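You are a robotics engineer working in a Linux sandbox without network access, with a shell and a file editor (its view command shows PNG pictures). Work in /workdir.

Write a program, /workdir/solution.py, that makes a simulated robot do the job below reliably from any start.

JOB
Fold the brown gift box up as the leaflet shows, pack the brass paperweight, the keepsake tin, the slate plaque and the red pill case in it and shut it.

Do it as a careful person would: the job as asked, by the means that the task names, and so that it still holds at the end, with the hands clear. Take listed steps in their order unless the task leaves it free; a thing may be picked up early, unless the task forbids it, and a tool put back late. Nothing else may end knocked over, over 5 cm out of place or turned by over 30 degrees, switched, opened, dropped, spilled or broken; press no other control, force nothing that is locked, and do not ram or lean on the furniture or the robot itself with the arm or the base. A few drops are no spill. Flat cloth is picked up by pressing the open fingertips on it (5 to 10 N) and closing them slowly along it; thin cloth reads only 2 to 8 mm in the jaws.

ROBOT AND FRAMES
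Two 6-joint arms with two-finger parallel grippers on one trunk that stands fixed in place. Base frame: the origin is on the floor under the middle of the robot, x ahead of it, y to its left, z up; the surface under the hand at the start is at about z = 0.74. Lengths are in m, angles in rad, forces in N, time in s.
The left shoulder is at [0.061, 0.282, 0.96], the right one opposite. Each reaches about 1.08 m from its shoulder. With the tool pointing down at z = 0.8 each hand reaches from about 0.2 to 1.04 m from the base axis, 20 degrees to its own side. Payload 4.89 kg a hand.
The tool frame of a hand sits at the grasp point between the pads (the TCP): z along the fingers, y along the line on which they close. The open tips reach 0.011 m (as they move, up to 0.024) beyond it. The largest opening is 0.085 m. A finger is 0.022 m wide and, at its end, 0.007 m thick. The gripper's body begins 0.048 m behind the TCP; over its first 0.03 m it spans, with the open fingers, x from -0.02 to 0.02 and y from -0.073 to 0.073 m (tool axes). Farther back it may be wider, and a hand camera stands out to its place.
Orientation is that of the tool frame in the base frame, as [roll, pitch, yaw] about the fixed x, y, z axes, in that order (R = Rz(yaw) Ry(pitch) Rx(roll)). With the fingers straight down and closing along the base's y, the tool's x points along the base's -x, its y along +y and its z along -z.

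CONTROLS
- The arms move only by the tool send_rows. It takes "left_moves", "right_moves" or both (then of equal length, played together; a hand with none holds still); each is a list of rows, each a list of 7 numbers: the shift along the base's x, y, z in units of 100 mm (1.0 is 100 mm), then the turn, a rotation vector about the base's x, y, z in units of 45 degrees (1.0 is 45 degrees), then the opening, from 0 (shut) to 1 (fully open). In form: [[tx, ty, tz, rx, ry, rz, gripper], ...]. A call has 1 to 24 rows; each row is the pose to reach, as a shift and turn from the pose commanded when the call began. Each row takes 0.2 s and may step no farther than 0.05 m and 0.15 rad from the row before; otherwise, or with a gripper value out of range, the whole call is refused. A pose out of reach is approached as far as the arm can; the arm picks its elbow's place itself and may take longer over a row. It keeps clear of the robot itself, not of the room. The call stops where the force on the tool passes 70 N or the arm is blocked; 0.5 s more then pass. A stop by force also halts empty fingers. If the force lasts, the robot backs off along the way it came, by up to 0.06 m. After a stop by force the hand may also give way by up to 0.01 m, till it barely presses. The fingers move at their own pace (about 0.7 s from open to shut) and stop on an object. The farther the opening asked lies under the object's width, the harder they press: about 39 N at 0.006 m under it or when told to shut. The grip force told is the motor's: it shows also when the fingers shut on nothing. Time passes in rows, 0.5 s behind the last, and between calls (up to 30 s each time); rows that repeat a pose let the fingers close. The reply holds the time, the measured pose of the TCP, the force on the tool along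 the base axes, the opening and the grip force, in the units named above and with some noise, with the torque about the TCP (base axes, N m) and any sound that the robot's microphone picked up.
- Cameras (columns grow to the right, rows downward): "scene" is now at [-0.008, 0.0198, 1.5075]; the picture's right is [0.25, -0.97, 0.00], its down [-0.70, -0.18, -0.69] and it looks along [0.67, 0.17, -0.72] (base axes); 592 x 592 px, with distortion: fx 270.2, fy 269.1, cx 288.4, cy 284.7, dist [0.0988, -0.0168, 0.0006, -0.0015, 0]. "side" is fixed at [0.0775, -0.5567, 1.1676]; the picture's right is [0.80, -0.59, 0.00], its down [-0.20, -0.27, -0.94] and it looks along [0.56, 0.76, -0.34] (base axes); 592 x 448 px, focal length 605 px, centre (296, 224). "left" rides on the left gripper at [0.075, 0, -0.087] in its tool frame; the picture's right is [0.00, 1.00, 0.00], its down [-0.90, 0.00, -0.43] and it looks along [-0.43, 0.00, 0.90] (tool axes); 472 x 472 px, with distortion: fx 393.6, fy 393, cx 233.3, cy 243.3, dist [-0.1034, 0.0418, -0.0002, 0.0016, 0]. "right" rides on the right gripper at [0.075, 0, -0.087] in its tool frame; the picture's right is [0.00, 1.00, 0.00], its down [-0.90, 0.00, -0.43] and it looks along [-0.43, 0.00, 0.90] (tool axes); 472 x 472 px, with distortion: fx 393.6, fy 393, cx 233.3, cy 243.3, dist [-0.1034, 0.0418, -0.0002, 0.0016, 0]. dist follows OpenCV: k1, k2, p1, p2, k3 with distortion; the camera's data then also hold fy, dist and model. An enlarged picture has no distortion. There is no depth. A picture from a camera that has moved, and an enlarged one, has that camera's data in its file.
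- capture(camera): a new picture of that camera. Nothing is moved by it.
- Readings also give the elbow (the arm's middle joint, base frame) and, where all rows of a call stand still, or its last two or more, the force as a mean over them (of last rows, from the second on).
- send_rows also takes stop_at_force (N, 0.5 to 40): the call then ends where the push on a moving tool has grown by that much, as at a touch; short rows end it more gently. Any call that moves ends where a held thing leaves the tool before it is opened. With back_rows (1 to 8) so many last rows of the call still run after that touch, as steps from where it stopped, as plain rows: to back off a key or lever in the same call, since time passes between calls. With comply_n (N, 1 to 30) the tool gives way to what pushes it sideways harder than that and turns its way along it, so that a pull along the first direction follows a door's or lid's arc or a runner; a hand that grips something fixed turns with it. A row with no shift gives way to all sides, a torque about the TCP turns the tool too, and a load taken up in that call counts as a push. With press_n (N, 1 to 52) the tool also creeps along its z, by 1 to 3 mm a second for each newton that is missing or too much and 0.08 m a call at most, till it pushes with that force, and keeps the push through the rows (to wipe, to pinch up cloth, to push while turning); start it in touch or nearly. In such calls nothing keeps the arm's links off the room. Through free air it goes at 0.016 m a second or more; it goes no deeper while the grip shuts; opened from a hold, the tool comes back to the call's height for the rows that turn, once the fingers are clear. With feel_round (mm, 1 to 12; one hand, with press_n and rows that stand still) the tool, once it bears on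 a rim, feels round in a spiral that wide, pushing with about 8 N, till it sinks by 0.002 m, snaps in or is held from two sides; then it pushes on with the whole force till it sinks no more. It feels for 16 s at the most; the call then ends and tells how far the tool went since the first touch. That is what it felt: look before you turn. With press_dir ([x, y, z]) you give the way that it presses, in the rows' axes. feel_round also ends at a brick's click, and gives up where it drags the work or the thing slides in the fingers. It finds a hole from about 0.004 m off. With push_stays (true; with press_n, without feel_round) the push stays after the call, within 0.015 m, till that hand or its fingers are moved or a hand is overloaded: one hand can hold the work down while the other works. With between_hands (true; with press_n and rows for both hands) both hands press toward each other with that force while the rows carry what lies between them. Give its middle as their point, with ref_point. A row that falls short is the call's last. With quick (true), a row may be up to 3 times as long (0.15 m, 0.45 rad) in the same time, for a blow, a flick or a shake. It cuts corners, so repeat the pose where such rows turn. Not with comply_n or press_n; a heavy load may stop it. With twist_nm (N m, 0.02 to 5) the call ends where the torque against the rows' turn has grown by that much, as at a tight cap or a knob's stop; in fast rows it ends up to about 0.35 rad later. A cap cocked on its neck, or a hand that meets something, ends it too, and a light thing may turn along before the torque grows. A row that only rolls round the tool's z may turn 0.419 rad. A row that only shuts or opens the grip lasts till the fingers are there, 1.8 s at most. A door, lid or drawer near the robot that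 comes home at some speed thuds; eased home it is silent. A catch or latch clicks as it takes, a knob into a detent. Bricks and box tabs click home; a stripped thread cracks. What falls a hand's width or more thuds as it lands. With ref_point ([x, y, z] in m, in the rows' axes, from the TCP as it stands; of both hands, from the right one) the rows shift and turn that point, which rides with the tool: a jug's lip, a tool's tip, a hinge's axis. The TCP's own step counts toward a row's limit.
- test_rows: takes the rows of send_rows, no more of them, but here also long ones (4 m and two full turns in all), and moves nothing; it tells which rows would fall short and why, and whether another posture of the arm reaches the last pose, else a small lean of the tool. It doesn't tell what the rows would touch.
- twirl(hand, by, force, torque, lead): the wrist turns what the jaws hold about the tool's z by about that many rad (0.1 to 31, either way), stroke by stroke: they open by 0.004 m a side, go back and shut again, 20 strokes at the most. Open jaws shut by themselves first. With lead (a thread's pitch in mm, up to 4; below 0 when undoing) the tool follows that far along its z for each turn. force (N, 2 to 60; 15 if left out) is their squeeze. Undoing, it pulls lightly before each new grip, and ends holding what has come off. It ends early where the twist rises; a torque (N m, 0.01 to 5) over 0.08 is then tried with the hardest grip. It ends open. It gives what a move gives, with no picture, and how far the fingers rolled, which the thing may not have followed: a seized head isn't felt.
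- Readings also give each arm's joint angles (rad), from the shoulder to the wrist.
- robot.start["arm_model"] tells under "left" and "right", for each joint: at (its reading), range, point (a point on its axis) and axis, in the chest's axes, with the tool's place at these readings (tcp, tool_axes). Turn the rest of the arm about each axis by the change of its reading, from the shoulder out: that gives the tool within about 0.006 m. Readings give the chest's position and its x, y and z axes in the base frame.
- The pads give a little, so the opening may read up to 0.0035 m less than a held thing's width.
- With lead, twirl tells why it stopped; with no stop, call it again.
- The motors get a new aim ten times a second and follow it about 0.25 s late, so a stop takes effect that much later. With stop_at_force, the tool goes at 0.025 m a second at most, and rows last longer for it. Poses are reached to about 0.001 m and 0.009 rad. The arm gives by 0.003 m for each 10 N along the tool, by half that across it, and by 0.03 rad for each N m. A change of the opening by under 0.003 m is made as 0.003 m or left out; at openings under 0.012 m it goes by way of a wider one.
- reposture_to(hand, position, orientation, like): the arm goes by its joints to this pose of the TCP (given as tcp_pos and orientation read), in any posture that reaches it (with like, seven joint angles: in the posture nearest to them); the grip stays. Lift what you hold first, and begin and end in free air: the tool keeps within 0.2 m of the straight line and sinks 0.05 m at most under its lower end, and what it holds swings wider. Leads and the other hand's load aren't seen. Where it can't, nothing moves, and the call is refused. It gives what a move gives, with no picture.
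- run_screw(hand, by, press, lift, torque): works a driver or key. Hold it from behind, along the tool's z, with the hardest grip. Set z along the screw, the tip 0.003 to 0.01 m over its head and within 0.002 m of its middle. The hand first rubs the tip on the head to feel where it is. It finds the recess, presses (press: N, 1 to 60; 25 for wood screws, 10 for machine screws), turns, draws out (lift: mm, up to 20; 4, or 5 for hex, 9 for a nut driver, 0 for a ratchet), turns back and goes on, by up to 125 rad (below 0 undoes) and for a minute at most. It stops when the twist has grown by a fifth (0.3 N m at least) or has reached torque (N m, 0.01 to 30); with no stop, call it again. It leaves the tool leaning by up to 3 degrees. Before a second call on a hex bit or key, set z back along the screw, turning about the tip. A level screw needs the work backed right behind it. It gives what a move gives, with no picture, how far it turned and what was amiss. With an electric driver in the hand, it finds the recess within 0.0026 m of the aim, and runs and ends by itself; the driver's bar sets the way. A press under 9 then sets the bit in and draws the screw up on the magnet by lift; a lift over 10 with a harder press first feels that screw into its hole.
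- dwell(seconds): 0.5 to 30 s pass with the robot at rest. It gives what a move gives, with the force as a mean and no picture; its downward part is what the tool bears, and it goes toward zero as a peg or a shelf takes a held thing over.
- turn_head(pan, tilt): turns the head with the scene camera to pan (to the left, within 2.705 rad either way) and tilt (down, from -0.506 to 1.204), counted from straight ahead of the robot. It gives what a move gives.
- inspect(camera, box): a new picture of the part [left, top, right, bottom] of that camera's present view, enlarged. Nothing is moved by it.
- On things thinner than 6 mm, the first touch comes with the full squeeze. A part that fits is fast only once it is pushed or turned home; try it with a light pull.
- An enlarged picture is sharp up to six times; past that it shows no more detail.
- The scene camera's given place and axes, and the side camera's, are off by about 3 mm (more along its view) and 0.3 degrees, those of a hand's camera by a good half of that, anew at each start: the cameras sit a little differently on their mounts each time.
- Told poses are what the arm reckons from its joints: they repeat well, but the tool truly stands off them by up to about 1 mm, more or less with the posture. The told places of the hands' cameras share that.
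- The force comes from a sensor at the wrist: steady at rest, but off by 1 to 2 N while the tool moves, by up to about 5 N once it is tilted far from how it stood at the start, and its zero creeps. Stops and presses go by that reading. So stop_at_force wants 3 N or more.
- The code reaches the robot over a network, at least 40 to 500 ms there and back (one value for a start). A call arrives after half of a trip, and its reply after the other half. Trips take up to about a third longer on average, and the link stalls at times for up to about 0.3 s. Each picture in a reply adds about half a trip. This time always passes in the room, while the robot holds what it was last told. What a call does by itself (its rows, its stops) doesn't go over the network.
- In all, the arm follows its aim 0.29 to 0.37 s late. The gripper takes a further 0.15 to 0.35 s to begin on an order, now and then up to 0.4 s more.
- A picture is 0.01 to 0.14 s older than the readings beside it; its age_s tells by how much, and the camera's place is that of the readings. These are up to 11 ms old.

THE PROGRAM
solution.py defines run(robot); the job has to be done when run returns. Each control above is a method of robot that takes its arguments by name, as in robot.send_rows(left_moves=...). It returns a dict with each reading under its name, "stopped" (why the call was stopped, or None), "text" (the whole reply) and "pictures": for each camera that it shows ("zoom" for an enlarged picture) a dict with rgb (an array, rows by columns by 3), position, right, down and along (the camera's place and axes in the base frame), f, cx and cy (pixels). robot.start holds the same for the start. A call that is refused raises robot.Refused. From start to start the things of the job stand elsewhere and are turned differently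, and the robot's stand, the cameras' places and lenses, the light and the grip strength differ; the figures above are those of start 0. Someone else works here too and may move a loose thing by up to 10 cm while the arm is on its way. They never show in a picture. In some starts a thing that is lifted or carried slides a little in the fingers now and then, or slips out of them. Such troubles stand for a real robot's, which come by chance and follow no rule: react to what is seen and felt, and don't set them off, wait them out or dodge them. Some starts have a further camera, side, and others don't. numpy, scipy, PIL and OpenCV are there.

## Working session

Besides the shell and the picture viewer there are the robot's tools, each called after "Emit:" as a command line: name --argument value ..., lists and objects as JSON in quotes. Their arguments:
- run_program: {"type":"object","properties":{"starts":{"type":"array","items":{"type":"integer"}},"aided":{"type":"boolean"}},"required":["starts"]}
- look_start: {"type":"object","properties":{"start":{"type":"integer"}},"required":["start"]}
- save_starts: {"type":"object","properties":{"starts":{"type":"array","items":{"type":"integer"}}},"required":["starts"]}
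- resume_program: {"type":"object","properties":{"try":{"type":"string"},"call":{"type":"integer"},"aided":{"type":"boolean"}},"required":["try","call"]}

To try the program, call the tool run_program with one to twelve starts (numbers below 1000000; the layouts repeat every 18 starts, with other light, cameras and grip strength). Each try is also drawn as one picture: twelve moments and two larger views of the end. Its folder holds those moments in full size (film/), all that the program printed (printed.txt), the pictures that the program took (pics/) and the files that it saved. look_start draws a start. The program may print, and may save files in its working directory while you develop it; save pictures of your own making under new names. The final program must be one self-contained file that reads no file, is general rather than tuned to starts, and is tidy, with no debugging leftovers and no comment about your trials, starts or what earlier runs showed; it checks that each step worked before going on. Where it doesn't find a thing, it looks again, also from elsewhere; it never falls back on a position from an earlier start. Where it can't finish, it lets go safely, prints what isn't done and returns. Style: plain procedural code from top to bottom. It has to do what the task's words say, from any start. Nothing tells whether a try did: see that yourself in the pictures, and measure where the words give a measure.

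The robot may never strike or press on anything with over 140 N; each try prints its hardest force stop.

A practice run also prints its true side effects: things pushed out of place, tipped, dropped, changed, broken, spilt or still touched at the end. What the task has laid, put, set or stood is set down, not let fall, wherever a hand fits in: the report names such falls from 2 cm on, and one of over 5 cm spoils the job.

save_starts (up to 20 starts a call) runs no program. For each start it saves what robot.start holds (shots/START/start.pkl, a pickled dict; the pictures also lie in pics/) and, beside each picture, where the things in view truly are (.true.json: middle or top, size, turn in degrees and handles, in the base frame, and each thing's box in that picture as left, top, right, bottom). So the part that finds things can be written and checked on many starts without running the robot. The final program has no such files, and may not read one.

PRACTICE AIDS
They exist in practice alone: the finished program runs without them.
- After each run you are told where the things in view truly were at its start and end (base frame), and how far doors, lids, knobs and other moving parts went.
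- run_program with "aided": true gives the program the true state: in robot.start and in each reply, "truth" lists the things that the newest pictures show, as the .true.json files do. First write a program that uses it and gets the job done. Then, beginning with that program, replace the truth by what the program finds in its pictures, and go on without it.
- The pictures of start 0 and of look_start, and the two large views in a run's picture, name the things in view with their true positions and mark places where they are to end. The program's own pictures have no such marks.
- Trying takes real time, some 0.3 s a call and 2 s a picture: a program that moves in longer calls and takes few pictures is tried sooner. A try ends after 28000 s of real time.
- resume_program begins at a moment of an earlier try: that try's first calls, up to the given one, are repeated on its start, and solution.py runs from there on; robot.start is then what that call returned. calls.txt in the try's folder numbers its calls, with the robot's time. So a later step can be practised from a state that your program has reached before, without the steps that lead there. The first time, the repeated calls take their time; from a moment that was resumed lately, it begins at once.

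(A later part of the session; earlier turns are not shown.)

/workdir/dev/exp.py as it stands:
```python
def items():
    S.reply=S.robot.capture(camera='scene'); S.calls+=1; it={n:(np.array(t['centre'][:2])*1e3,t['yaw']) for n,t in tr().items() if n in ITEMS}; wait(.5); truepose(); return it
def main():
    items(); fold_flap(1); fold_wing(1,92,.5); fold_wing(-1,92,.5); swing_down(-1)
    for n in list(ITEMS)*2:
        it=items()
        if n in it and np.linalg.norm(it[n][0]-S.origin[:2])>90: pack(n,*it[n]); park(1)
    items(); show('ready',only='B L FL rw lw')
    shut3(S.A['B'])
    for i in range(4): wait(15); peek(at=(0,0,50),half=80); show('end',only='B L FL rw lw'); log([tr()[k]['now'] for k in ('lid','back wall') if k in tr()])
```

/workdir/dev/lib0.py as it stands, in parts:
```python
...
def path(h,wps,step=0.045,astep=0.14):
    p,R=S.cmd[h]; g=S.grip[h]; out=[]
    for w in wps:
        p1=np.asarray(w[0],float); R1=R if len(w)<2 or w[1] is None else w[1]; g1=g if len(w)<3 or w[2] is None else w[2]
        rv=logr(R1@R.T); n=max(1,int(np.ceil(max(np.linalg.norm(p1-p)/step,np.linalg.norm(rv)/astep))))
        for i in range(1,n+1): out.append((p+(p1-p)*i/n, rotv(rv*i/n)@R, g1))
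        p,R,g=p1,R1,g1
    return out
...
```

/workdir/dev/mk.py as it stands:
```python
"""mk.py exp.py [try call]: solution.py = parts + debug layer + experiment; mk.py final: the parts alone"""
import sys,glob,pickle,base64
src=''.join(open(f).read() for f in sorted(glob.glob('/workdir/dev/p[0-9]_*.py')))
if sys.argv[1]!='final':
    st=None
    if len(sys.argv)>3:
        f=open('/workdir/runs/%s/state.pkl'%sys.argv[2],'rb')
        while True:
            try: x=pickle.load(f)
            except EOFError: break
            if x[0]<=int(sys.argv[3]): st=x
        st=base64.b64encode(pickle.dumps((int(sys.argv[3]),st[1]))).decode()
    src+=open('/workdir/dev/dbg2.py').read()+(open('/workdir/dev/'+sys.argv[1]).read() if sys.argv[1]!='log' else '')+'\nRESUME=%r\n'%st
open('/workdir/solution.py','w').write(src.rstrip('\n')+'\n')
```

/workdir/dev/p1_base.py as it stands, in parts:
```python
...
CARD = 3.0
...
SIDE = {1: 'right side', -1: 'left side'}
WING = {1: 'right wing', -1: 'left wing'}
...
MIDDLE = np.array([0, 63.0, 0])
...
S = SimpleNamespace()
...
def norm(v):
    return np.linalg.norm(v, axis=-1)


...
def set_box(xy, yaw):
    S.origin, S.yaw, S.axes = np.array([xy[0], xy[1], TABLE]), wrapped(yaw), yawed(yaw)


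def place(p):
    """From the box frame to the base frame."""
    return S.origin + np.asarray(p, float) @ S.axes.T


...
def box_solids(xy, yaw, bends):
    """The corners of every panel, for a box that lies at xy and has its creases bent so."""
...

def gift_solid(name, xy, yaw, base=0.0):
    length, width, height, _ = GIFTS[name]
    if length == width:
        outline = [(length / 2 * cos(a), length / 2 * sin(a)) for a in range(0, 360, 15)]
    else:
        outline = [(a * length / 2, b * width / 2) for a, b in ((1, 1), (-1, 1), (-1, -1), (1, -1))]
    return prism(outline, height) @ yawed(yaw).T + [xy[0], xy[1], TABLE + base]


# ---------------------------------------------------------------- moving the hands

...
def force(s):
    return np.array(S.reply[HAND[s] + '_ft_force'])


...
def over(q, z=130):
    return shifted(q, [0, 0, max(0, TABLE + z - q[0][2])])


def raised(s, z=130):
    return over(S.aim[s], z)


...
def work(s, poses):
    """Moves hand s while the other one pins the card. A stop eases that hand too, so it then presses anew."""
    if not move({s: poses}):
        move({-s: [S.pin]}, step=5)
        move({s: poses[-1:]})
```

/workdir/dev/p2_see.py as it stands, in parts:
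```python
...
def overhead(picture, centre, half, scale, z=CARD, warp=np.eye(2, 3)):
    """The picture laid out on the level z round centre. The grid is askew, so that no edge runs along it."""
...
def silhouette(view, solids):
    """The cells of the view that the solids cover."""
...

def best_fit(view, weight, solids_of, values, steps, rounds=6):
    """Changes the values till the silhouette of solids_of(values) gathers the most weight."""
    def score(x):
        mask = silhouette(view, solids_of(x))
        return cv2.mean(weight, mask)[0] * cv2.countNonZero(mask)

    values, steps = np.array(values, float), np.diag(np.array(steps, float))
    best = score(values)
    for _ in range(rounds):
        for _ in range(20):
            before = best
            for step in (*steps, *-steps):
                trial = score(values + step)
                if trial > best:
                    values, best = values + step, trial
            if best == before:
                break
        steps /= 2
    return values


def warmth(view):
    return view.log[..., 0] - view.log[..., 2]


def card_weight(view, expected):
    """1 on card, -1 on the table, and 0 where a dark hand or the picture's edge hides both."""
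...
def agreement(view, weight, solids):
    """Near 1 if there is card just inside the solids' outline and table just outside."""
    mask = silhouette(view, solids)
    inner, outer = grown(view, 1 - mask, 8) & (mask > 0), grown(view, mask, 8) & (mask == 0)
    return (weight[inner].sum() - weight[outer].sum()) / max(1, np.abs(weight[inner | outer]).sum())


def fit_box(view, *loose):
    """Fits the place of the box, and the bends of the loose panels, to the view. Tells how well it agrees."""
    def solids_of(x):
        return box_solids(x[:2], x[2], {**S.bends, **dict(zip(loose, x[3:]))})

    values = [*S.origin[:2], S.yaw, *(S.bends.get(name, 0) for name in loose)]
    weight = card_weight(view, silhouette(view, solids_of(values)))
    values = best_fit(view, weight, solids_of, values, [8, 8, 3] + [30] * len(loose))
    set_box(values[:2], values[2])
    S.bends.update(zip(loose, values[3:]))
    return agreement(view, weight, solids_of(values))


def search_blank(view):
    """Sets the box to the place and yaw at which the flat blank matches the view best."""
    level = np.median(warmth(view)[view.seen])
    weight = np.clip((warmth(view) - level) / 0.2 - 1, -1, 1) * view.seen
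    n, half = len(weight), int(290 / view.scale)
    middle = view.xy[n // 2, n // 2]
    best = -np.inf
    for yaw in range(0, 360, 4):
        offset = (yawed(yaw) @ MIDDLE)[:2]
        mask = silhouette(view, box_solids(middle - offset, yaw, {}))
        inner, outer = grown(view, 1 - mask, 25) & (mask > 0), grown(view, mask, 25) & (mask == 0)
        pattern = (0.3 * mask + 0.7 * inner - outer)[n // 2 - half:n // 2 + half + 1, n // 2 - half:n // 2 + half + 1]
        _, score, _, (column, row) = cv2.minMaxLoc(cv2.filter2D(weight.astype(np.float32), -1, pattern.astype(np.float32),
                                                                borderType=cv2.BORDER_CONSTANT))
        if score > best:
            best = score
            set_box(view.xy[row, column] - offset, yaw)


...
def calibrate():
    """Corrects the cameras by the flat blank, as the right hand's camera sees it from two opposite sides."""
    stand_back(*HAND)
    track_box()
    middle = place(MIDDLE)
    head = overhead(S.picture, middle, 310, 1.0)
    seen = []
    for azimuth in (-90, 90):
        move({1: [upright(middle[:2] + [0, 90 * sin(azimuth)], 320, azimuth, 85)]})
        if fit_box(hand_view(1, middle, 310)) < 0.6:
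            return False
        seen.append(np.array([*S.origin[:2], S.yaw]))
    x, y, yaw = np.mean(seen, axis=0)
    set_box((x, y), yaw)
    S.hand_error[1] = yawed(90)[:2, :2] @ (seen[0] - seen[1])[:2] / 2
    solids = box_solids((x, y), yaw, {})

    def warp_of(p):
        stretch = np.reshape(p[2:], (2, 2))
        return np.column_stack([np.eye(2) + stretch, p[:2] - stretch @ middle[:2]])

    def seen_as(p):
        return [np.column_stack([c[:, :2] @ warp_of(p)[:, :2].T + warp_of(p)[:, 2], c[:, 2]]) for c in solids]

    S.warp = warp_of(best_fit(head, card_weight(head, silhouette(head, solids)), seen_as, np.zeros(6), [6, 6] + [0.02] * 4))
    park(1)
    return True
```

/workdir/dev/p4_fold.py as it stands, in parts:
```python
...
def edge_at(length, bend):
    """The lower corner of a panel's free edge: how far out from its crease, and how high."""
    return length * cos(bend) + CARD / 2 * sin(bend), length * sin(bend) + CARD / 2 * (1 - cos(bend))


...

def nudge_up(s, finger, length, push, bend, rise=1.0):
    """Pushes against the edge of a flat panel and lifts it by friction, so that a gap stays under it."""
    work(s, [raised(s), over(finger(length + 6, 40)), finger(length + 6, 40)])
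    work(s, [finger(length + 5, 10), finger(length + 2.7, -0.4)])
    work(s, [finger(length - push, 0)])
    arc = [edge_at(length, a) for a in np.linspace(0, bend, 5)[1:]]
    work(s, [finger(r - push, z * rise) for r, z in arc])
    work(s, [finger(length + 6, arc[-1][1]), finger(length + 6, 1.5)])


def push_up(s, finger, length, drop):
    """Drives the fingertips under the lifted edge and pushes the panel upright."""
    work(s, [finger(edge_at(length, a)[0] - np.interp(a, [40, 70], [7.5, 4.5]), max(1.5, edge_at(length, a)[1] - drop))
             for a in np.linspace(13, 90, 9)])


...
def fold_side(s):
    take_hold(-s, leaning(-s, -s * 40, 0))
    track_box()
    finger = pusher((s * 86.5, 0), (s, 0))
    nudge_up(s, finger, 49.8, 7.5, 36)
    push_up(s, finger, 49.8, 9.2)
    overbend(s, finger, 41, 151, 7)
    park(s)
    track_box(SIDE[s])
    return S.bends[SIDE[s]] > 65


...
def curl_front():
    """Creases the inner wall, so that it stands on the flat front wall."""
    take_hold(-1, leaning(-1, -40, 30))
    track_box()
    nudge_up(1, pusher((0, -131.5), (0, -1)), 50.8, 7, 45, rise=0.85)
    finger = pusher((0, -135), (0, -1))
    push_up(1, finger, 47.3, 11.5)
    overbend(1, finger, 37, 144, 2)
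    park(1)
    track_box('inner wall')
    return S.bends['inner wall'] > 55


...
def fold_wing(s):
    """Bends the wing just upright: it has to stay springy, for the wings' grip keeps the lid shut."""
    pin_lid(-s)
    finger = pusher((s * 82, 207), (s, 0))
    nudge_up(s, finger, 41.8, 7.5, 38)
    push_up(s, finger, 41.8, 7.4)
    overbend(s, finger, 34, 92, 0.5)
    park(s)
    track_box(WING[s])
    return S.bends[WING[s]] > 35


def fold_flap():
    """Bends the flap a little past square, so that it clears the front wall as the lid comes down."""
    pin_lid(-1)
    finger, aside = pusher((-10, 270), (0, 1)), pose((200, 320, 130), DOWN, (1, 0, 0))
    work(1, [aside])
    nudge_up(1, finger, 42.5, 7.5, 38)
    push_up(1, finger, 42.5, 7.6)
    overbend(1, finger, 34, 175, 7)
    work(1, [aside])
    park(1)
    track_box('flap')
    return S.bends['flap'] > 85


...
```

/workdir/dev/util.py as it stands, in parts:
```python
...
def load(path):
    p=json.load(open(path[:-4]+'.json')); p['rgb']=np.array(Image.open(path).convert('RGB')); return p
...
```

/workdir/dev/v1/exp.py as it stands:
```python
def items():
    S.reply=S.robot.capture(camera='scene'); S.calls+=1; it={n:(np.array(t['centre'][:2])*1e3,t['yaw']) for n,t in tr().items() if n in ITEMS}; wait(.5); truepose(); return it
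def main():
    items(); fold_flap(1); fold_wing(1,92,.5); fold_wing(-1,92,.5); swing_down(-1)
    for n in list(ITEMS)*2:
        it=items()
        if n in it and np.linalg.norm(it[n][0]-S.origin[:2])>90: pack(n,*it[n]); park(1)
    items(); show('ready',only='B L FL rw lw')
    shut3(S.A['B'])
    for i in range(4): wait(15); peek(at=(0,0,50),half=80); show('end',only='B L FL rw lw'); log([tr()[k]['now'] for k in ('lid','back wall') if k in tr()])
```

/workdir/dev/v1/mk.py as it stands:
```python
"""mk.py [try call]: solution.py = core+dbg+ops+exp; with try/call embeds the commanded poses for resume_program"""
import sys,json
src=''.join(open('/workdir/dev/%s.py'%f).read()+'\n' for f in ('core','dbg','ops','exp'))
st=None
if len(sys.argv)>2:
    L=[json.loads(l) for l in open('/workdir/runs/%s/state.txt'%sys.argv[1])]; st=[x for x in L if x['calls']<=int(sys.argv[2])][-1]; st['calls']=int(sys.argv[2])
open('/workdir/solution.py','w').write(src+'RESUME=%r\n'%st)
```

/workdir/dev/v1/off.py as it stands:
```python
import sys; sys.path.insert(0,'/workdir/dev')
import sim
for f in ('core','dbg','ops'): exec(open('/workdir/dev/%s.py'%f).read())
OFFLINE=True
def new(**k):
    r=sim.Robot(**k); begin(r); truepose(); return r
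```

```bash
cd /workdir; for s in 33 18 29 4; do echo $s; sed -n '/== calib/,$p' runs/036_start$s/log.txt | grep -E "nudge_up:[3467]" | cut -c1-150| head -8; done; grep -E "stroke|nudge|edge" -n dev/v1/ops.py | head -20
```

```text
33
#86 t160 nudge_up:3 L-1,0,31 
#87 t161 nudge_up:4 @505,78,-90 L-6,-1,31 R17,-1,1 
#88 t162 nudge_up:6 RS=37 L-6,-1,31 R14,-1,4 
#89 t163 nudge_up:7 RS=13 L-6,-1,32 
#101 t193 nudge_up:3 R1,-3,28 
#102 t194 nudge_up:4 @505,75,-90 L-17,0,0 R7,-3,29 
#103 t196 nudge_up:6 LS=38 L-14,-2,6 R8,-2,30 
#104 t197 nudge_up:7 LS=14 R8,-2,30 
18
#68 t147 nudge_up:3 L-2,-3,31 
#69 t148 nudge_up:4 @509,75,-90 L-6,-3,31 R18,-1,2 
#70 t150 nudge_up:6 RS=37 L-7,-3,31 R12,1,4 
#71 t151 nudge_up:7 RS=14 L-7,-4,31 
#83 t183 nudge_up:3 R2,-1,27 
#84 t184 nudge_up:4 @509,74,-90 L-17,-1,1 R7,-1,27 
#85 t186 nudge_up:6 LS=5 R7,-1,28 
#86 t188 nudge_up:7 R7,-1,27 
29
#67 t139 nudge_up:3 L-1,-3,31 
#68 t140 nudge_up:4 @514,71,-90 L-6,-3,31 R17,0,1 
#69 t142 nudge_up:6 RS=6 L-6,-3,32 
#70 t143 nudge_up:7 L-6,-3,31 
#82 t175 nudge_up:3 L-0,-1,2 R2,-3,28 
#83 t176 nudge_up:4 @515,70,-90 L-19,1,1 R9,-3,30 
#84 t178 nudge_up:6 LS=37 L-14,-1,5 R9,-2,29 
#85 t179 nudge_up:7 LS=14 R9,-2,30 
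4
#67 t120 nudge_up:3 L-1,-0,33 
#68 t120 nudge_up:4 @514,76,-90 L-6,-1,33 R20,0,3 
#69 t122 nudge_up:6 RS=38 L-7,-1,32 R16,-1,8 
#70 t123 nudge_up:7 RS=14 L-7,-1,33 
#82 t152 nudge_up:3 R1,-5,30 
#83 t153 nudge_up:4 @515,75,-90 L-19,0,0 R6,-3,29 
#84 t155 nudge_up:6 LS=2 R6,-3,29 
#85 t156 nudge_up:7 R6,-3,29 
3:    """Hand s shut, the edge of its fingertips at (u, v, z), leaning out to its own side."""
20:def raise_edge(h, f, L, push, first, rest, last=90):
37:    raise_edge(HAND[s], f, 49.8, 7.5, 36, 13); overfold(HAND[s], f, 41, 151); show('side',None)
53:    """Hand s closing along v, the edge of its inner fingertip at (v, z), leaning away from the box."""
110:    raise_edge(h, f, 42.5, 7.5, 38, 13); overfold(h, f, 34, 175); move({h: [pose((s * 200, 320, 130), DOWN, (s, 0, 0))]}); show('flap',**V)
115:    raise_edge(h, f, 41.8, 7.5, 38, 13); overfold(h, f, 34, last, dwell); show('wing',**V)
135:    edge = lambda b: (lid_point(s, b, 0, 142)[0], lid_point(s, b, 0, 142)[1] - 22)
136:    move({h: [f(*edge(b)) for b in np.linspace(14, 90, 9)]}); show('up',**V); peek(at=(0,60,80))
182:    edge = lambda b: (lid_point(s, b, 0, 142)[0], lid_point(s, b, 0, 142)[1] - 22)
183:    move({h: [f(*edge(b)) for b in np.linspace(14, 90, 9)]+[f(*lid_point(s, 90, x, 120)) for x in (5,13,20,28,35)]}); show('up',**V)
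```

```bash
cd /workdir; cat dev/off.py; cat /tmp/t2.py; sed -n 1,200p dev/sim.py
```

```text
import sys,glob; sys.path.insert(0,'/workdir/dev')
import sim
for f in sorted(glob.glob('/workdir/dev/p[0-9]_*.py'))+['/workdir/dev/dbg2.py']: exec(compile(open(f).read(),f,'exec'))
RESUME=None; D.off=True
def hand_view(*a): pass
def head_view(*a): pass
def fit_box(view,*loose):
    set_box(*true_box()); inv={MINE.get(k,k):k for k in SHORT}; tl=D.fresh['box']['tilt']
    S.bends.update({n:tl if n=='floor' else D.fresh[inv[n]]['now']-(tl if n=='back wall' else 0) for n in loose}); return 1
def pressing(q,push): return shifted(q,np.array([0,0,-.33])*push-[0,0,.5])
def new(**k):
    r=sim.Robot(**k); D.A={}; begin(r); S.bends={}; wait(.5); fit_box(0); return r
exec(open('/workdir/dev/off.py').read())
if sys.argv[1]=='a':
    r=new(c=(.515,.07),yaw=np.radians(-90)); park(1,-1)
    for st in STEPS[5:9]: attempt(*st[1:])
    r=new(c=(.515,.07),yaw=np.radians(-90),pre=dict(RS=140,LS=140,rf=142,lf=142,rb=142,lb=142,I=125)); park(1,-1)
    lift_front(); lock_front()
else:
    r=new(c=(.47,.06),yaw=np.radians(-90),latch=True); park(1,-1)
    for st in STEPS[12:17]+STEPS[18:]: st[1](*st[2:])
"""Rough offline model (own design aid): blank + two floating grippers, API subset of the robot."""
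import numpy as np, mujoco, cv2, arm
from scipy.spatial.transform import Rotation as Rot
LONG={'F':'front wall','B':'back wall','RS':'right side','LS':'left side','T':'wall top','I':'inner wall','rf':'right front ear','lf':'left front ear','rb':'right back ear','lb':'left back ear','L':'lid','FL':'lid flap','rw':'right lid wing','lw':'left lid wing'}
def rect(a,b,c,d): return [(a,c),(b,c),(b,d),(a,d)]
def mir(P,a,b): return [(a*x,b*y) for x,y in P]
ear=[(88.8,74),(134.5,74),(134.5,112.5),(125,132.5),(88.8,132.5)]
wing=[(82.5,135),(100,146),(114,162),(123.8,181.5),(123.8,247),(82.5,263)]
POLY={None:[rect(-86,86,-68,76),rect(-86,86,-76,-72.3),rect(-29,29,-72.3,-68),rect(65.5,86,-72.3,-68),rect(-86,-65.5,-72.3,-68)],
 'RS':[rect(87,136.3,-73.5,73.5)],'LS':[rect(-136.3,-87,-73.5,73.5)],'rb':[ear],'rf':[mir(ear,1,-1)],'lb':[mir(ear,-1,1)],'lf':[mir(ear,-1,-1)],
 'F':[rect(-87.2,87.2,-128,-77)],'T':[rect(-83,83,-134.7,-128.3)],'I':[[(-82.5,-135.3),(82.5,-135.3),(80.3,-182.3),(-80.3,-182.3)],rect(30.5,64,-185.4,-182.3),rect(-64,-30.5,-185.4,-182.3)],
 'B':[rect(-86,86,77,128)],'L':[rect(-82,82,128.3,270)],'FL':[[(-76.5,270.6),(76.5,270.6),(76.5,295),(65,312.5),(-65,312.5),(-76.5,295)]],'rw':[wing],'lw':[mir(wing,-1,1)]}
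HINGE={'RS':(None,(86.5,0),(1,0),148),'LS':(None,(-86.5,0),(-1,0),148),'F':(None,(0,-76.5),(0,-1),173),'B':(None,(0,76.5),(0,1),172),
 'rf':('RS',(112,-73.5),(0,-1),46),'rb':('RS',(112,73.5),(0,1),46),'lf':('LS',(-112,-73.5),(0,-1),46),'lb':('LS',(-112,73.5),(0,1),46),
 'T':('F',(0,-128),(0,-1),166),'I':('T',(0,-135),(0,-1),165),'L':('B',(0,128),(0,1),164),'FL':('L',(0,270.3),(0,1),153),'rw':('L',(82,201),(1,0),128),'lw':('L',(-82,201),(-1,0),128)}
def fm(a): return ' '.join('%.6g'%x for x in np.ravel(a))
def build(c,yaw,items,mu):
    meshes=[]
    def mesh(V,extra=''):
        n='m%d'%len(meshes); meshes.append('<mesh name="%s" vertex="%s"/>'%(n,fm(np.array(V)*1e-3))); return '<geom type="mesh" mesh="%s" %s/>'%(n,extra)
    def box(lo,hi,extra=''):
        lo=np.array(lo)*1e-3; hi=np.array(hi)*1e-3; return '<geom type="box" pos="%s" size="%s" %s/>'%(fm((lo+hi)/2),fm(abs(hi-lo)/2),extra)
    def panel(n):
        s=''
        for P in POLY[n]:
            a=np.array(P,float)
            if len(P)==4 and len(set(a[:,0]))==2: s+=box([*a.min(0),0],[*a.max(0),3],'class="card"')
            else: s+=mesh([(x,y,z) for x,y in P for z in (0,3)],'class="card"')
        for k,(par,p,e,L) in HINGE.items():
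            if par==n: s+='<body name="%s"><joint name="%s" pos="%s" axis="%s" armature="%g" damping="%g" frictionloss="%g"/>%s</body>'%(k,k,fm(np.array([*p,1.5])*1e-3),fm([e[1],-e[0],0]),2e-4*L/148,0.01*L/148,0.02*L/148,panel(k))
        return s
    def hand(h):
        s='<body name="%s"><joint type="free" name="%s"/><inertial pos="0 0 0" mass="2" diaginertia=".02 .02 .02"/>'%(h,h)
        G='class="hand"'
        s+=mesh([(x,y,z) for x,y,z in [(a*18,b*22,-63) for a in(-1,1) for b in(-1,1)]+[(a*30,b*38,-85) for a in(-1,1) for b in(-1,1)]+[(a*33,b*33,-140) for a in(-1,1) for b in(-1,1)]],G)
        s+='<geom type="cylinder" pos="0 0 -.22" size=".042 .08" %s/>'%G+box([30,-15,-120],[60,15,-100],G)+'<geom type="box" pos=".08 0 -.099" euler="0 -25 0" size=".022 .022 .013" %s/>'%G
        for k,sg in (('a',1),('b',-1)):
            f=lambda V:[(x,sg*y,z-138.2) for x,y,z in V]
            sx=lambda V:[(a*x,y,z) for x,y,z in V for a in(-1,1)]
            s+='<body><joint name="%s%s" pos="%s" axis="%d 0 0" armature=".005" damping=".3"/>'%(h,k,fm(np.array([0,sg*13.2,60.9-138.2])*1e-3),sg)
            s+=mesh(f(sx([(19.5,8,64),(19.5,17,56),(19.5,46,109.5),(19.5,55,108),(19.5,55,101)])),G+' density="500"')
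            s+='<body><joint name="%s%s2" pos="%s" axis="%d 0 0" armature=".002" damping=".02"/>'%(h,k,fm(np.array([0,sg*50.2,104.9-138.2])*1e-3),sg)
            s+=box(*f([(-11,42.7,111.9),(11,49.7,149.4)]),G+' density="500"')
            s+=mesh(f(sx([(7,49.7,146.5),(7,55,146.5),(13.5,45,103),(13.5,45,110),(13.5,73,102),(13.5,72,94)])),G+' density="500"')
            s+=mesh(f(sx([(10,62,98),(10,73,98),(10,66,50),(10,56,50)])),G+' density="100"')
            s+='</body></body>'
        return s+'</body>'
    w='<geom type="plane" size="2 2 .1" pos="0 0 .74" friction=".4" contype="1" conaffinity="7"/>'
    w+='<body name="box" pos="%s" euler="0 0 %g"><freejoint/>%s</body>'%(fm([*c,.74]),np.degrees(yaw),panel(None))
    w+=hand('left')+hand('right')
    for n,(p,sz,ms) in items.items():
        w+='<body name="%s" pos="%s"><freejoint/><geom type="%s" size="%s" mass="%g" friction=".4" contype="2" conaffinity="7"/></body>'%(n,fm(p),'box' if len(sz)==3 else 'cylinder',fm(sz),ms)
    eq=''.join('<joint joint1="%s%s2" joint2="%s%s" polycoef="0 -1 0 0 0" solref=".004 1" solimp=".99 .999 .001"/>'%(h,k,h,k) for h in('left','right') for k in 'ab')
    eq+=''.join('<joint joint1="%sa" joint2="%sb" solref=".004 1" solimp=".99 .999 .001"/>'%(h,h) for h in('left','right'))
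    act=''.join('<position joint="%sa" kp="60" forcerange="-4.4 4.4"/>'%h for h in('left','right'))
    return '''<mujoco><option timestep=".001" integrator="implicitfast" cone="elliptic" impratio="10"/>
<default><geom solref=".004 1" solimp=".97 .995 .0005"/><default class="card"><geom density="170" friction=".4" contype="2" conaffinity="7"/></default>
<default class="hand"><geom friction="%g" contype="4" conaffinity="3"/></default></default><asset>%s</asset><worldbody>%s</worldbody><equality>%s</equality><actuator>%s</actuator></mujoco>'''%(mu,''.join(meshes),w,eq,act)
def gq(g): return np.arctan2(37,44)-np.arcsin((37-42.7*(1-g))/57.5)
class Refused(Exception): pass
class Robot:
    Refused=Refused
    def __init__(s,c=(.53,.1),yaw=-np.pi/2,items={},mu=.6,stiff=1,keep=.6,pre=None,latch=False):
        s.m=m=mujoco.MjModel.from_xml_string(build(c,yaw,items,mu)); s.d=d=mujoco.MjData(m); s.items=items; s.keep=keep
        s.N=list(HINGE); s.j=np.array([m.joint(n).id for n in s.N]); s.qa=m.jnt_qposadr[s.j]; s.len=np.array([HINGE[n][3] for n in s.N])/148*stiff
        s.mx=np.zeros(14); s.creep=np.zeros(14); s.cmd={}; s.g={}; s.t=0; s.F={}; s.hit=set(); s.film=[]; s.fmax=0
        if latch: pre={**dict(F=150,T=150,I=150,RS=149,LS=149,rf=150,lf=150,rb=141,lb=141),**(pre or {})}; s.len*=[12 if n in('F','T','I','RS','LS') else 1 for n in s.N]
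        for i,n in enumerate(s.N):
            if pre and n in pre: s.mx[i]=np.radians(pre[n]); s.creep[i]=1; d.qpos[s.qa[i]]=keep*s.mx[i]
        for h,p in (('left',[.56,.29,.98]),('right',[.63,-.2,1.07])):
            a=m.joint(h).qposadr[0]; d.qpos[a:a+3]=p; d.qpos[a+3:a+7]=[0,0,1,0]; s.cmd[h]=(np.array(p),Rot.from_quat([0,1,0,0])); s.g[h]=1; s.F[h]=np.zeros(3)
        s.aim={h:(s.cmd[h][0].copy(),s.cmd[h][1]) for h in s.cmd}; s.gnow=dict(s.g)
        s.hb={h:m.body(h).id for h in s.cmd}; s.ha={h:m.joint(h).qposadr[0] for h in s.cmd}; s.hv={h:m.joint(h).dofadr[0] for h in s.cmd}
        for h in s.cmd: m.dof_damping[s.hv[h]:s.hv[h]+3]=100; m.dof_damping[s.hv[h]+3:s.hv[h]+6]=1.2
        mujoco.mj_forward(m,d); s.adv(.3); s.start=s.reply()
    def crease(s,dt):
        q=s.d.qpos[s.qa]; s.mx=np.maximum(s.mx,q); y=np.radians(14)
        s.creep+=(1-s.creep)*(1-np.exp(-dt/3.5))*((q>.9*s.mx)&(s.mx>y))
        q0=s.keep*np.maximum(0,s.mx-y*(1-s.creep)); tau=np.interp(s.mx,np.radians([14,40,92,125]),[.28,.28,.2,.15])
        s.m.qpos_spring[s.qa]=q0; s.m.jnt_stiffness[s.j]=s.len*tau/np.maximum(y,s.mx-s.keep*np.maximum(0,s.mx-y))
    def adv(s,T,goal=None,stop=None):
        m,d=s.m,s.d; n=int(round(T/.005)); goal=goal or s.aim; tr={}
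        for h in s.cmd:
            p0,R0=s.aim[h]; p1,R1=goal[h]; t=np.arange(1,n+1)[:,None]/n
            tr[h]=(p0+(p1-p0)*t,(Rot.from_rotvec((R1*R0.inv()).as_rotvec()*t)*R0).as_quat()[:,[3,0,1,2]])
        e=np.zeros(3); w=np.zeros(3)
        for i in range(n):
            for k,h in enumerate(s.cmd):
                a=s.ha[h]; F=(tr[h][0][i]-d.qpos[a:a+3])*[2600,2600,3000]; mujoco.mju_subQuat(e,tr[h][1][i],d.qpos[a+3:a+7]); mujoco.mju_rotVecQuat(w,e,d.qpos[a+3:a+7])
                s.F[h]=-F+100*d.qvel[s.hv[h]:s.hv[h]+3]; d.xfrc_applied[s.hb[h],:3]=F+[0,0,9.81*m.body_subtreemass[s.hb[h]]]; d.xfrc_applied[s.hb[h],3:]=w*33
                s.gnow[h]+=np.clip(s.g[h]-s.gnow[h],-.007,.007); d.ctrl[k]=gq(s.gnow[h])
            if i%4==0: s.crease(.02)
            mujoco.mj_step(m,d,5); s.t+=.005
            if i%8==0:
                f=max(np.linalg.norm(s.F[h]) for h in s.cmd); s.fmax=max(s.fmax,f)
                if f>70 or (stop and any(np.linalg.norm(s.F[h]-stop[1][h])>stop[0] for h in stop[1])):
                    s.aim={h:(tr[h][0][i],Rot.from_quat(tr[h][1][i][[1,2,3,0]])) for h in s.cmd}; return 'limit' if f>70 else 'as much as was asked'
        s.aim=dict(goal)
    def reply(s,stopped=None):
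        d=s.d; r={'stopped':stopped,'text':'','clock':s.t,'pictures':{}}
        for h in s.cmd:
            r[h+'_tcp_pos']=d.xpos[s.hb[h]].copy(); r[h+'_orientation']=Rot.from_matrix(d.xmat[s.hb[h]].reshape(3,3)).as_euler('xyz'); r[h+'_ft_force']=np.round(s.F[h],1)
            q=d.joint(h+'a').qpos[0]; r[h+'_opening']=2e-3*(57.5*np.sin(np.arctan2(37,44)-q)+5.7); r[h+'_finger_force']=0
        R=d.body('box').xmat.reshape(3,3)
        T=[dict(name='brown gift box',centre=list(d.body('box').xpos+R[:,2]*.0015),yaw=np.degrees(np.arctan2(R[1,0],R[0,0])),tilt=round(np.degrees(np.arccos(min(1,R[2,2])))))]
        T+=[dict(name='brown gift box '+LONG[n],now=np.degrees(d.qpos[s.qa[i]]),pivot=list(d.xanchor[s.j[i]])) for i,n in enumerate(s.N)]
        T+=[dict(name=n,centre=list(d.body(n).xpos),yaw=0) for n in s.items]
        r['truth']=T; return r
    def send_rows(s,left_moves=None,right_moves=None,stop_at_force=None,**kw):
        rows={h:v for h,v in (('left',left_moves),('right',right_moves)) if v}; st=None; f0={h:s.F[h].copy() for h in rows}
        for i in range(len(next(iter(rows.values())))):
            goal=dict(s.aim); T=.2
            for h,v in rows.items():
                r=np.array(v[i]); goal[h]=(s.cmd[h][0]+r[:3]*.1,Rot.from_rotvec(r[3:6]*np.pi/4)*s.cmd[h][1]); dist=np.linalg.norm(goal[h][0]-s.aim[h][0])
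                assert dist<.0501 and (goal[h][1]*s.aim[h][1].inv()).magnitude()<.42
                if dist<1e-6: T=max(T,abs(r[6]-s.gnow[h])*.72)
                s.g[h]=r[6]
                if stop_at_force: T=max(T,dist/.025)
            st=s.adv(T,goal,stop_at_force and (stop_at_force,f0)); s.clear()
            if st: break
        if st=='limit': s.aim={h:(s.d.xpos[s.hb[h]].copy(),s.aim[h][1]) for h in s.cmd}
        s.cmd=dict(s.aim); s.adv(.3); s.crease(.6); return s.reply(st)
    def clear(s):
        m=s.m; G={h:[g for g in range(m.ngeom) if m.body_rootid[m.geom_bodyid[g]]==s.hb[h]] for h in s.hb}
        d=min(mujoco.mj_geomDistance(m,s.d,a,b,.06,None) or 1 for a in G['left'] for b in G['right'])*1e3; s.near=min(getattr(s,'near',60),d)
        if not hasattr(s,'arms'): s.arms={h:arm.Arm(h) for h in s.hb}; s.w={}
        for h,a in s.arms.items():
            e=a.ik(s.aim[h][0],s.aim[h][1].as_matrix())
            if e>1: s.w['REACH_'+h[0]]=max(s.w.get('REACH_'+h[0],0),e)
            if a.q[2]<.45: s.w['ELBOW_'+h[0]]=min(s.w.get('ELBOW_'+h[0],99),np.degrees(a.q[2]))
            if abs(a.q[5])>2.9: s.w['J6_'+h[0]]=np.degrees(a.q[5])
            if abs(np.sin(a.q[4]))<.3: s.w['SING_'+h[0]]=np.degrees(a.q[4])
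            sp=a.spheres(); low=(sp[:,2]-sp[:,3]-.74).min()*1e3
            if low<90: s.w['LOW_'+h[0]]=min(s.w.get('LOW_'+h[0],999),low)
        g=arm.gap(*s.arms.values())
        if g<60: s.w['ARM']=min(s.w.get('ARM',99),g)
    def dwell(s,seconds): s.crease(seconds); s.adv(.2); return s.reply()
    def capture(s,camera): r=s.reply(); r['pictures']={camera:None}; return r
    def contacts(s):
        out={}; f=np.zeros(6)
        for i,c in enumerate(s.d.contact):
            n=[s.m.body(s.m.geom_bodyid[g]).name or 'f.'+s.m.body(s.m.body_rootid[s.m.geom_bodyid[g]]).name[0]+str(g-s.m.body_geomadr[s.m.geom_bodyid[g]] if s.m.body_geomnum[s.m.geom_bodyid[g]]>1 else 'L') for g in c.geom]
            if 'world' in n and not any(x.startswith(('f.','left','right')) for x in n): continue
            mujoco.mj_contactForce(s.m,s.d,i,f); k='-'.join(sorted(n)); out[k]=out.get(k,0)+f[0]
        n=getattr(s,'near',60); s.near=60; w=getattr(s,'w',{}); s.w={}
        return ' '.join('%s:%.0f'%kv for kv in out.items() if kv[1]>.5)+(' NEAR %.0f'%n if n<35 else '')+''.join(' %s %.0f'%kv for kv in w.items())
    def draw(s,label='',view=(-60,25),at=(0,0,40),scale=1.1,size=(330,260)):
        """z-buffered orthographic sketch; view = azimuth, elevation in the box frame"""
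        m,d=s.m,s.d; from scipy.spatial import ConvexHull
        R=d.body('box').xmat.reshape(3,3); B=Rot.from_euler('z',np.arctan2(R[1,0],R[0,0])); az,el=np.radians(view)
        n=B.apply([np.cos(az)*np.cos(el),np.sin(az)*np.cos(el),np.sin(el)]); rt=B.apply([-np.sin(az),np.cos(az),0]); up=np.cross(n,rt); o=d.body('box').xpos+B.apply(at)*1e-3
        img=np.full((size[1],size[0],3),235,np.uint8); Z=np.full(img.shape[:2],-1e9); Y,X=np.mgrid[:size[1],:size[0]]
        for g in range(1,m.ngeom):
            if m.geom_type[g]==7: i=m.geom_dataid[g]; V=m.mesh_vert[m.mesh_vertadr[i]:m.mesh_vertadr[i]+m.mesh_vertnum[i]]
            elif m.geom_type[g]==6: V=np.array([(a,b,c) for a in(-1,1) for b in(-1,1) for c in(-1,1)])*m.geom_size[g]
            else: V=np.array([(np.cos(a)*m.geom_size[g][0],np.sin(a)*m.geom_size[g][0],c*m.geom_size[g][1]) for a in np.arange(12)*np.pi/6 for c in(-1,1)])
            V=(V@d.geom_xmat[g].reshape(3,3).T+d.geom_xpos[g]-o)*1e3*scale; Q=np.c_[V@rt+size[0]/2,size[1]/2-V@up,V@n]; H=ConvexHull(Q)
            root=m.body(m.body_rootid[m.geom_bodyid[g]]).name; col=np.array({'box':(110,170+(m.geom_bodyid[g]%3)*20,230),'left':(200,130,110),'right':(120,170,120)}.get(root,(80,80,220)))
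            for t,e in zip(H.simplices,H.equations):
                if e[2]<.02: continue
                M=np.zeros(Z.shape,np.uint8); cv2.fillConvexPoly(M,np.round(Q[t,:2]*16).astype(np.int32),1,8,4); k=np.nonzero(M)
                z=np.clip(-(e[0]*k[1]+e[1]*k[0]+e[3])/e[2],Q[t,2].min(),Q[t,2].max()); ok=z>Z[k]; k=(k[0][ok],k[1][ok]); Z[k]=z[ok]; img[k]=col*(.45+.5*abs(e[:3]@[.3,-.6,.74]))
        cv2.putText(img,label,(3,12),0,.42,(0,0,0),1); s.film.append(img); return img
    def sheet(s,path='/tmp/a.png',cols=4):
        f=s.film+[s.film[0]*0]*(-len(s.film)%cols); cv2.imwrite(path,np.vstack([np.hstack(f[i:i+cols]) for i in range(0,len(f),cols)]))
```

```bash
cd /workdir; python3 - <<'E'
import re
p='dev/p2_see.py'; s=open(p).read()
old=s[s.index('def best_fit'):s.index('def warmth')]
new='''def gathered(view, weight, solids):
    mask = silhouette(view, solids)
    return cv2.mean(weight, mask)[0] * cv2.countNonZero(mask)


def best_fit(score, values, steps):
    """Changes the values, in ever finer steps, till their score is highest."""
    values, steps = np.array(values, float), np.diag(np.array(steps, float))
    best = score(values)
    for _ in range(6):
        for _ in range(20):
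            before = best
            for step in (*steps, *-steps):
                trial = score(values + step)
                if trial > best:
                    values, best = values + step, trial
            if best == before:
                break
        steps /= 2
    return values


'''
s=s.replace(old,new)
old=s[s.index('def fit_box'):s.index('def search_blank')]
new='''def fit_box(view, *loose):
    """Fits the place of the box, and the bends of the loose panels, to the view. Tells how well it agrees."""
    def solids_of(x):
        return box_solids(x[:2], x[2], {**S.bends, **dict(zip(loose, x[3:]))})

    def score(x):
        return gathered(view, weight, solids_of(x)) if min(x[3:], default=0) >= 0 else -np.inf

    values = [*S.origin[:2], S.yaw, *(S.bends.get(name, 0) for name in loose)]
    weight = card_weight(view, silhouette(view, solids_of(values)))
    for _ in range(2 if loose else 1):
        for i in range(3, len(values)):
            values = max(([*values[:i], bend, *values[i + 1:]] for bend in (values[i], *range(0, 121, 8))), key=score)
        values = best_fit(score, values, [8, 8, 3] + [8] * len(loose))
    set_box(values[:2], values[2])
    S.bends.update(zip(loose, values[3:]))
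    return agreement(view, weight, solids_of(values))


'''
s=s.replace(old,new)
s=s.replace('''    def seen_as(p):
        return [np.column_stack([c[:, :2] @ warp_of(p)[:, :2].T + warp_of(p)[:, 2], c[:, 2]]) for c in solids]

    S.warp = warp_of(best_fit(head, card_weight(head, silhouette(head, solids)), seen_as, np.zeros(6), [6, 6] + [0.02] * 4))
''','''    def score(p):
        warp = warp_of(p)
        return gathered(head, weight, [np.column_stack([c[:, :2] @ warp[:, :2].T + warp[:, 2], c[:, 2]]) for c in solids])

    S.warp = warp_of(best_fit(score, np.zeros(6), [6, 6] + [0.02] * 4))
''')
s=s.replace('''    solids = box_solids((x, y), yaw, {})

    def warp_of''','''    solids = box_solids((x, y), yaw, {})
    weight = card_weight(head, silhouette(head, solids))

    def warp_of''')
open(p,'w').write(s)
p='dev/p1_base.py'; s=open(p).read()
old=s[s.index('def gift_solid'):s.index('# ---------------------------------------------------------------- moving')]
s=s.replace(old,''); open(p,'w').write(s)
p='dev/p4_fold.py'; s=open(p).read()
old=s[s.index('def nudge_up'):s.index('def push_up')]
new='''def nudge_up(s, panel, finger, length, push, bend, rise=1.0):
    """Pushes against the edge of a flat panel and lifts it by friction, till the hand feels that it came along."""
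    arc = [edge_at(length, a) for a in np.linspace(0, bend, 5)[1:]]
    work(s, [raised(s), over(finger(length + 8, 40)), finger(length + 8, 40), finger(length + 6, 10)])
    for more in range(4 if S.bends.get(panel, 0) < 20 else 0):
        work(s, [finger(length + 2.7, -0.4)])
        free = force(s)[:2]
        work(s, [finger(length - push - more, 0)])
        work(s, [finger(r - push - more, z * rise) for r, z in arc])
        lifted = norm(force(s)[:2] - free) > 4.5
        work(s, [finger(length + 6, arc[-1][1]), finger(length + 6, 6)])
        if lifted:
            break
    work(s, [finger(length + 6, 1.5)])


'''
s=s.replace(old,new)
s=s.replace("nudge_up(s, finger, 49.8","nudge_up(s, SIDE[s], finger, 49.8").replace("nudge_up(1, pusher","nudge_up(1, 'inner wall', pusher").replace("nudge_up(s, finger, 41.8","nudge_up(s, WING[s], finger, 41.8").replace("nudge_up(1, finger, 42.5","nudge_up(1, 'flap', finger, 42.5")
open(p,'w').write(s)
E
cat > dev/refit.py <<'E'
import sys,glob,json; sys.path.insert(0,'/workdir/dev')
import util
for f in sorted(glob.glob('/workdir/dev/p[0-9]_*.py')): exec(compile(open(f).read(),f,'exec'))
np.set_printoptions(suppress=True,precision=1,linewidth=200)
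def pic_of(run,call):
    f=[x for x in glob.glob('/workdir/runs/%s/pics/%03d_*.png'%(run,call))][0]; p=util.load(f)
    for k in ('position','right','down','along'): p[k]=np.array(p[k])
    return p,f
def fits(run): return [json.loads(l) for l in open('/workdir/runs/%s/fits.txt'%run)]
def setup(run,ft,half=310):
    p,f=pic_of(run,ft['call']); set_box(ft['before'][:2],ft['before'][2]); S.bends=dict(ft['bends']); S.warp=np.array(ft['warp'])
    return overhead(p,place(MIDDLE),half,1.0,CARD,S.warp if 'zoom' in f else np.eye(2,3))
def show(view,path='/tmp/a.png'):
    m=silhouette(view,box_solids(S.origin,S.yaw,S.bends)); w=card_weight(view,m)
    a=view.rgb.astype(np.uint8)[...,::-1].copy(); b=cv2.cvtColor(((w+1)*127).astype(np.uint8),cv2.COLOR_GRAY2BGR)
    for i in (a,b): cv2.drawContours(i,cv2.findContours(m,cv2.RETR_LIST,cv2.CHAIN_APPROX_NONE)[0],-1,(0,255,0),1)
    im=np.hstack([a,b])[::-1]
    if path: cv2.imwrite(path,im)
    return im
if __name__=='__main__':
  import time
  for run in sys.argv[1:]:
    for ft in fits(run):
        if ft['loose']:
            v=setup(run,ft); t=time.time()
            for n in ft['loose']: S.bends[n]=0
            a=fit_box(v,*ft['loose'])
            print(run,ft['call'],'%.2f'%a,S.origin[:2]-ft['true'][:2] if ft['true'] else '',[(n,round(S.bends[n]),ft['now'].get(n)) for n in ft['loose']],'%.1fs'%(time.time()-t))
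E
python3 dev/refit.py 036_start{20,33,18,29,7,4}
```

```text
Traceback (most recent call last):
  File "/workdir/dev/refit.py", line 25, in <module>
    v=setup(run,ft); t=time.time()
  File "/workdir/dev/refit.py", line 11, in setup
    p,f=pic_of(run,ft['call']); set_box(ft['before'][:2],ft['before'][2]); S.bends=dict(ft['bends']); S.warp=np.array(ft['warp'])
        ~~~~~~^^^^^^^^^^^^^^^^
  File "/workdir/dev/refit.py", line 6, in pic_of
    f=[x for x in glob.glob('/workdir/runs/%s/pics/%03d_*.png'%(run,call))][0]; p=util.load(f)
      ~~~~~~~~~~~~~~~~~~~~~~~~~~~~~~~~~~~~~~~~~~~~~~~~~~~~~~~~~~~~~~~~~~~~~^^^
IndexError: list index out of range
```

```bash
cd /workdir; ls runs/036_start20 runs/036_start20/pics | head -60; cut -c1-60 runs/036_start20/fits.txt; head -40 runs/036_start20/calls.txt
```

```text
runs/036_start20:
calls.txt
film
film.png
fits.txt
log.txt
pics
printed.txt
solution.py
state.pkl

runs/036_start20/pics:
000_left.json
000_left.png
000_right.json
000_right.png
000_scene.json
000_scene.png
000_side.json
000_side.png
003_scene.json
003_scene.png
004_zoom.json
004_zoom.png
006_zoom.json
006_zoom.png
011_zoom.json
011_zoom.png
014_zoom.json
014_zoom.png
016_zoom.json
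016_zoom.png
019_right.json
019_right.png
022_right.json
022_right.png
028_zoom.json
028_zoom.png
043_zoom.json
043_zoom.png
048_zoom.json
048_zoom.png
063_zoom.json
063_zoom.png
065_zoom.json
065_zoom.png
079_zoom.json
079_zoom.png
080_zoom.json
080_zoom.png
094_zoom.json
094_zoom.png
{"call": 4, "before": [535.5421166385493, 85.12022442881948,
{"call": 10, "before": [517.01163445635, 70.96916284576139, 
{"call": 14, "before": [517.76163445635, 70.71916284576139, 
{"call": 16, "before": [517.01163445635, 70.71916284576139, 
{"call": 18, "before": [516.01163445635, 70.71916284576139, 
{"call": 22, "before": [515.76163445635, 70.84416284576139, 
{"call": 33, "before": [515.76163445635, 70.84416284576139, 
{"call": 37, "before": [516.26163445635, 75.09416284576139, 
{"call": 48, "before": [516.01163445635, 74.84416284576139, 
{"call": 49, "before": [516.26163445635, 73.84416284576139, 
{"call": 60, "before": [516.76163445635, 73.59416284576139, 
{"call": 61, "before": [516.76163445635, 72.59416284576139, 
{"call": 72, "before": [516.76163445635, 72.59416284576139, 
1 3.4 s send_rows
2 5.0 s turn_head
3 5.3 s capture
4 6.3 s inspect
5 8.0 s send_rows
6 8.4 s inspect
7 13.6 s send_rows
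8 15.2 s send_rows
9 17.6 s send_rows
10 17.9 s inspect
11 22.1 s send_rows
12 22.4 s inspect
13 25.4 s send_rows
14 25.8 s inspect
15 29.3 s send_rows
16 29.7 s capture
17 35.4 s send_rows
18 35.8 s capture
19 41.8 s send_rows
20 45.3 s send_rows
21 47.2 s send_rows
22 47.6 s inspect
23 50.2 s send_rows
24 51.7 s send_rows
25 52.9 s send_rows
26 54.7 s send_rows
27 56.1 s send_rows
28 58.9 s send_rows
29 61.3 s send_rows
30 69.3 s dwell
31 72.2 s send_rows
32 75.5 s send_rows
33 75.9 s inspect
34 79.6 s send_rows
35 81.5 s send_rows
36 84.6 s send_rows
37 85.0 s inspect
38 87.6 s send_rows
39 89.0 s send_rows
40 90.2 s send_rows
```

```bash
cd /workdir; python3 - <<'E'
p='dev/refit.py'; s=open(p).read()
s=s.replace("""    f=[x for x in glob.glob('/workdir/runs/%s/pics/%03d_*.png'%(run,call))][0]; p=util.load(f)
""","""    cs=[int(l.split()[0]) for l in open('/workdir/runs/%s/calls.txt'%run) if l.split()[-1] in('capture','inspect')]
    fs=sorted((x for x in glob.glob('/workdir/runs/%s/pics/*.png'%run) if '/000_' not in x),key=lambda x:int(x.split('/')[-1].split('_')[0]))
    f=fs[cs.index(call)-len(cs)]; p=util.load(f)
""")
open(p,'w').write(s)
E
python3 dev/refit.py 036_start{20,33,18,29,7,4}; nproc
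```

```text
036_start20 33 0.78 [0.1 0.5] [('right side', 86, 85.9)] 0.2s
036_start20 48 0.87 [-0.1  1.2] [('left side', 0, 2.1)] 0.1s
036_start20 60 0.78 [0.2 1. ] [('left side', 84, 86.3)] 0.1s
036_start20 72 0.77 [0.2 0.7] [('left side', 84, 87.9)] 0.1s
036_start33 95 0.79 [-0.2 -0.5] [('right side', 87, 86.1)] 0.1s
036_start33 110 0.78 [-0.1  0. ] [('left side', 86, 86.0)] 0.1s
036_start33 122 0.75 [-0.3  0.3] [('left side', 90, 88.9)] 0.1s
036_start33 134 0.75 [-0.  -0.1] [('left side', 90, 89.1)] 0.1s
036_start18 77 0.79 [0.1 0.5] [('right side', 86, 86.0)] 0.1s
036_start18 92 0.78 [0.1 0.7] [('left side', 86, 85.2)] 0.1s
036_start18 104 0.74 [0.1 0.4] [('left side', 89, 88.0)] 0.1s
036_start18 116 0.74 [0.6 1. ] [('left side', 90, 88.4)] 0.1s
036_start29 76 0.78 [ 0.4 -0.6] [('right side', 86, 85.1)] 0.1s
036_start29 91 0.77 [ 0.3 -0.2] [('left side', 87, 86.5)] 0.1s
036_start29 103 0.74 [ 0.  -0.5] [('left side', 90, 89.2)] 0.1s
036_start29 115 0.74 [ 0.3 -0.5] [('left side', 91, 89.8)] 0.1s
036_start7 84 0.86 [-0.1 -1.7] [('right side', 0, 0.0)] 0.1s
036_start7 96 0.78 [ 0. -2.] [('right side', 86, 85.3)] 0.1s
036_start7 111 0.76 [ 0.2 -1.3] [('left side', 87, 86.6)] 0.1s
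036_start7 123 0.73 [ 0.  -1.6] [('left side', 90, 89.8)] 0.1s
036_start7 135 0.73 [ 0.5 -2. ] [('left side', 90, 90.1)] 0.1s
036_start4 76 0.79 [0.1 0.9] [('right side', 87, 86.4)] 0.1s
036_start4 91 0.79 [0.2 1.5] [('left side', 86, 85.4)] 0.1s
036_start4 103 0.76 [0.5 1.6] [('left side', 88, 87.9)] 0.1s
036_start4 115 0.75 [0. 1.] [('left side', 88, 88.6)] 0.1s
2
```

```bash
cd /workdir; python3 dev/mk.py log; python3 -c "import ast;ast.parse(open('solution.py').read())"
```

```text
(no output)
```

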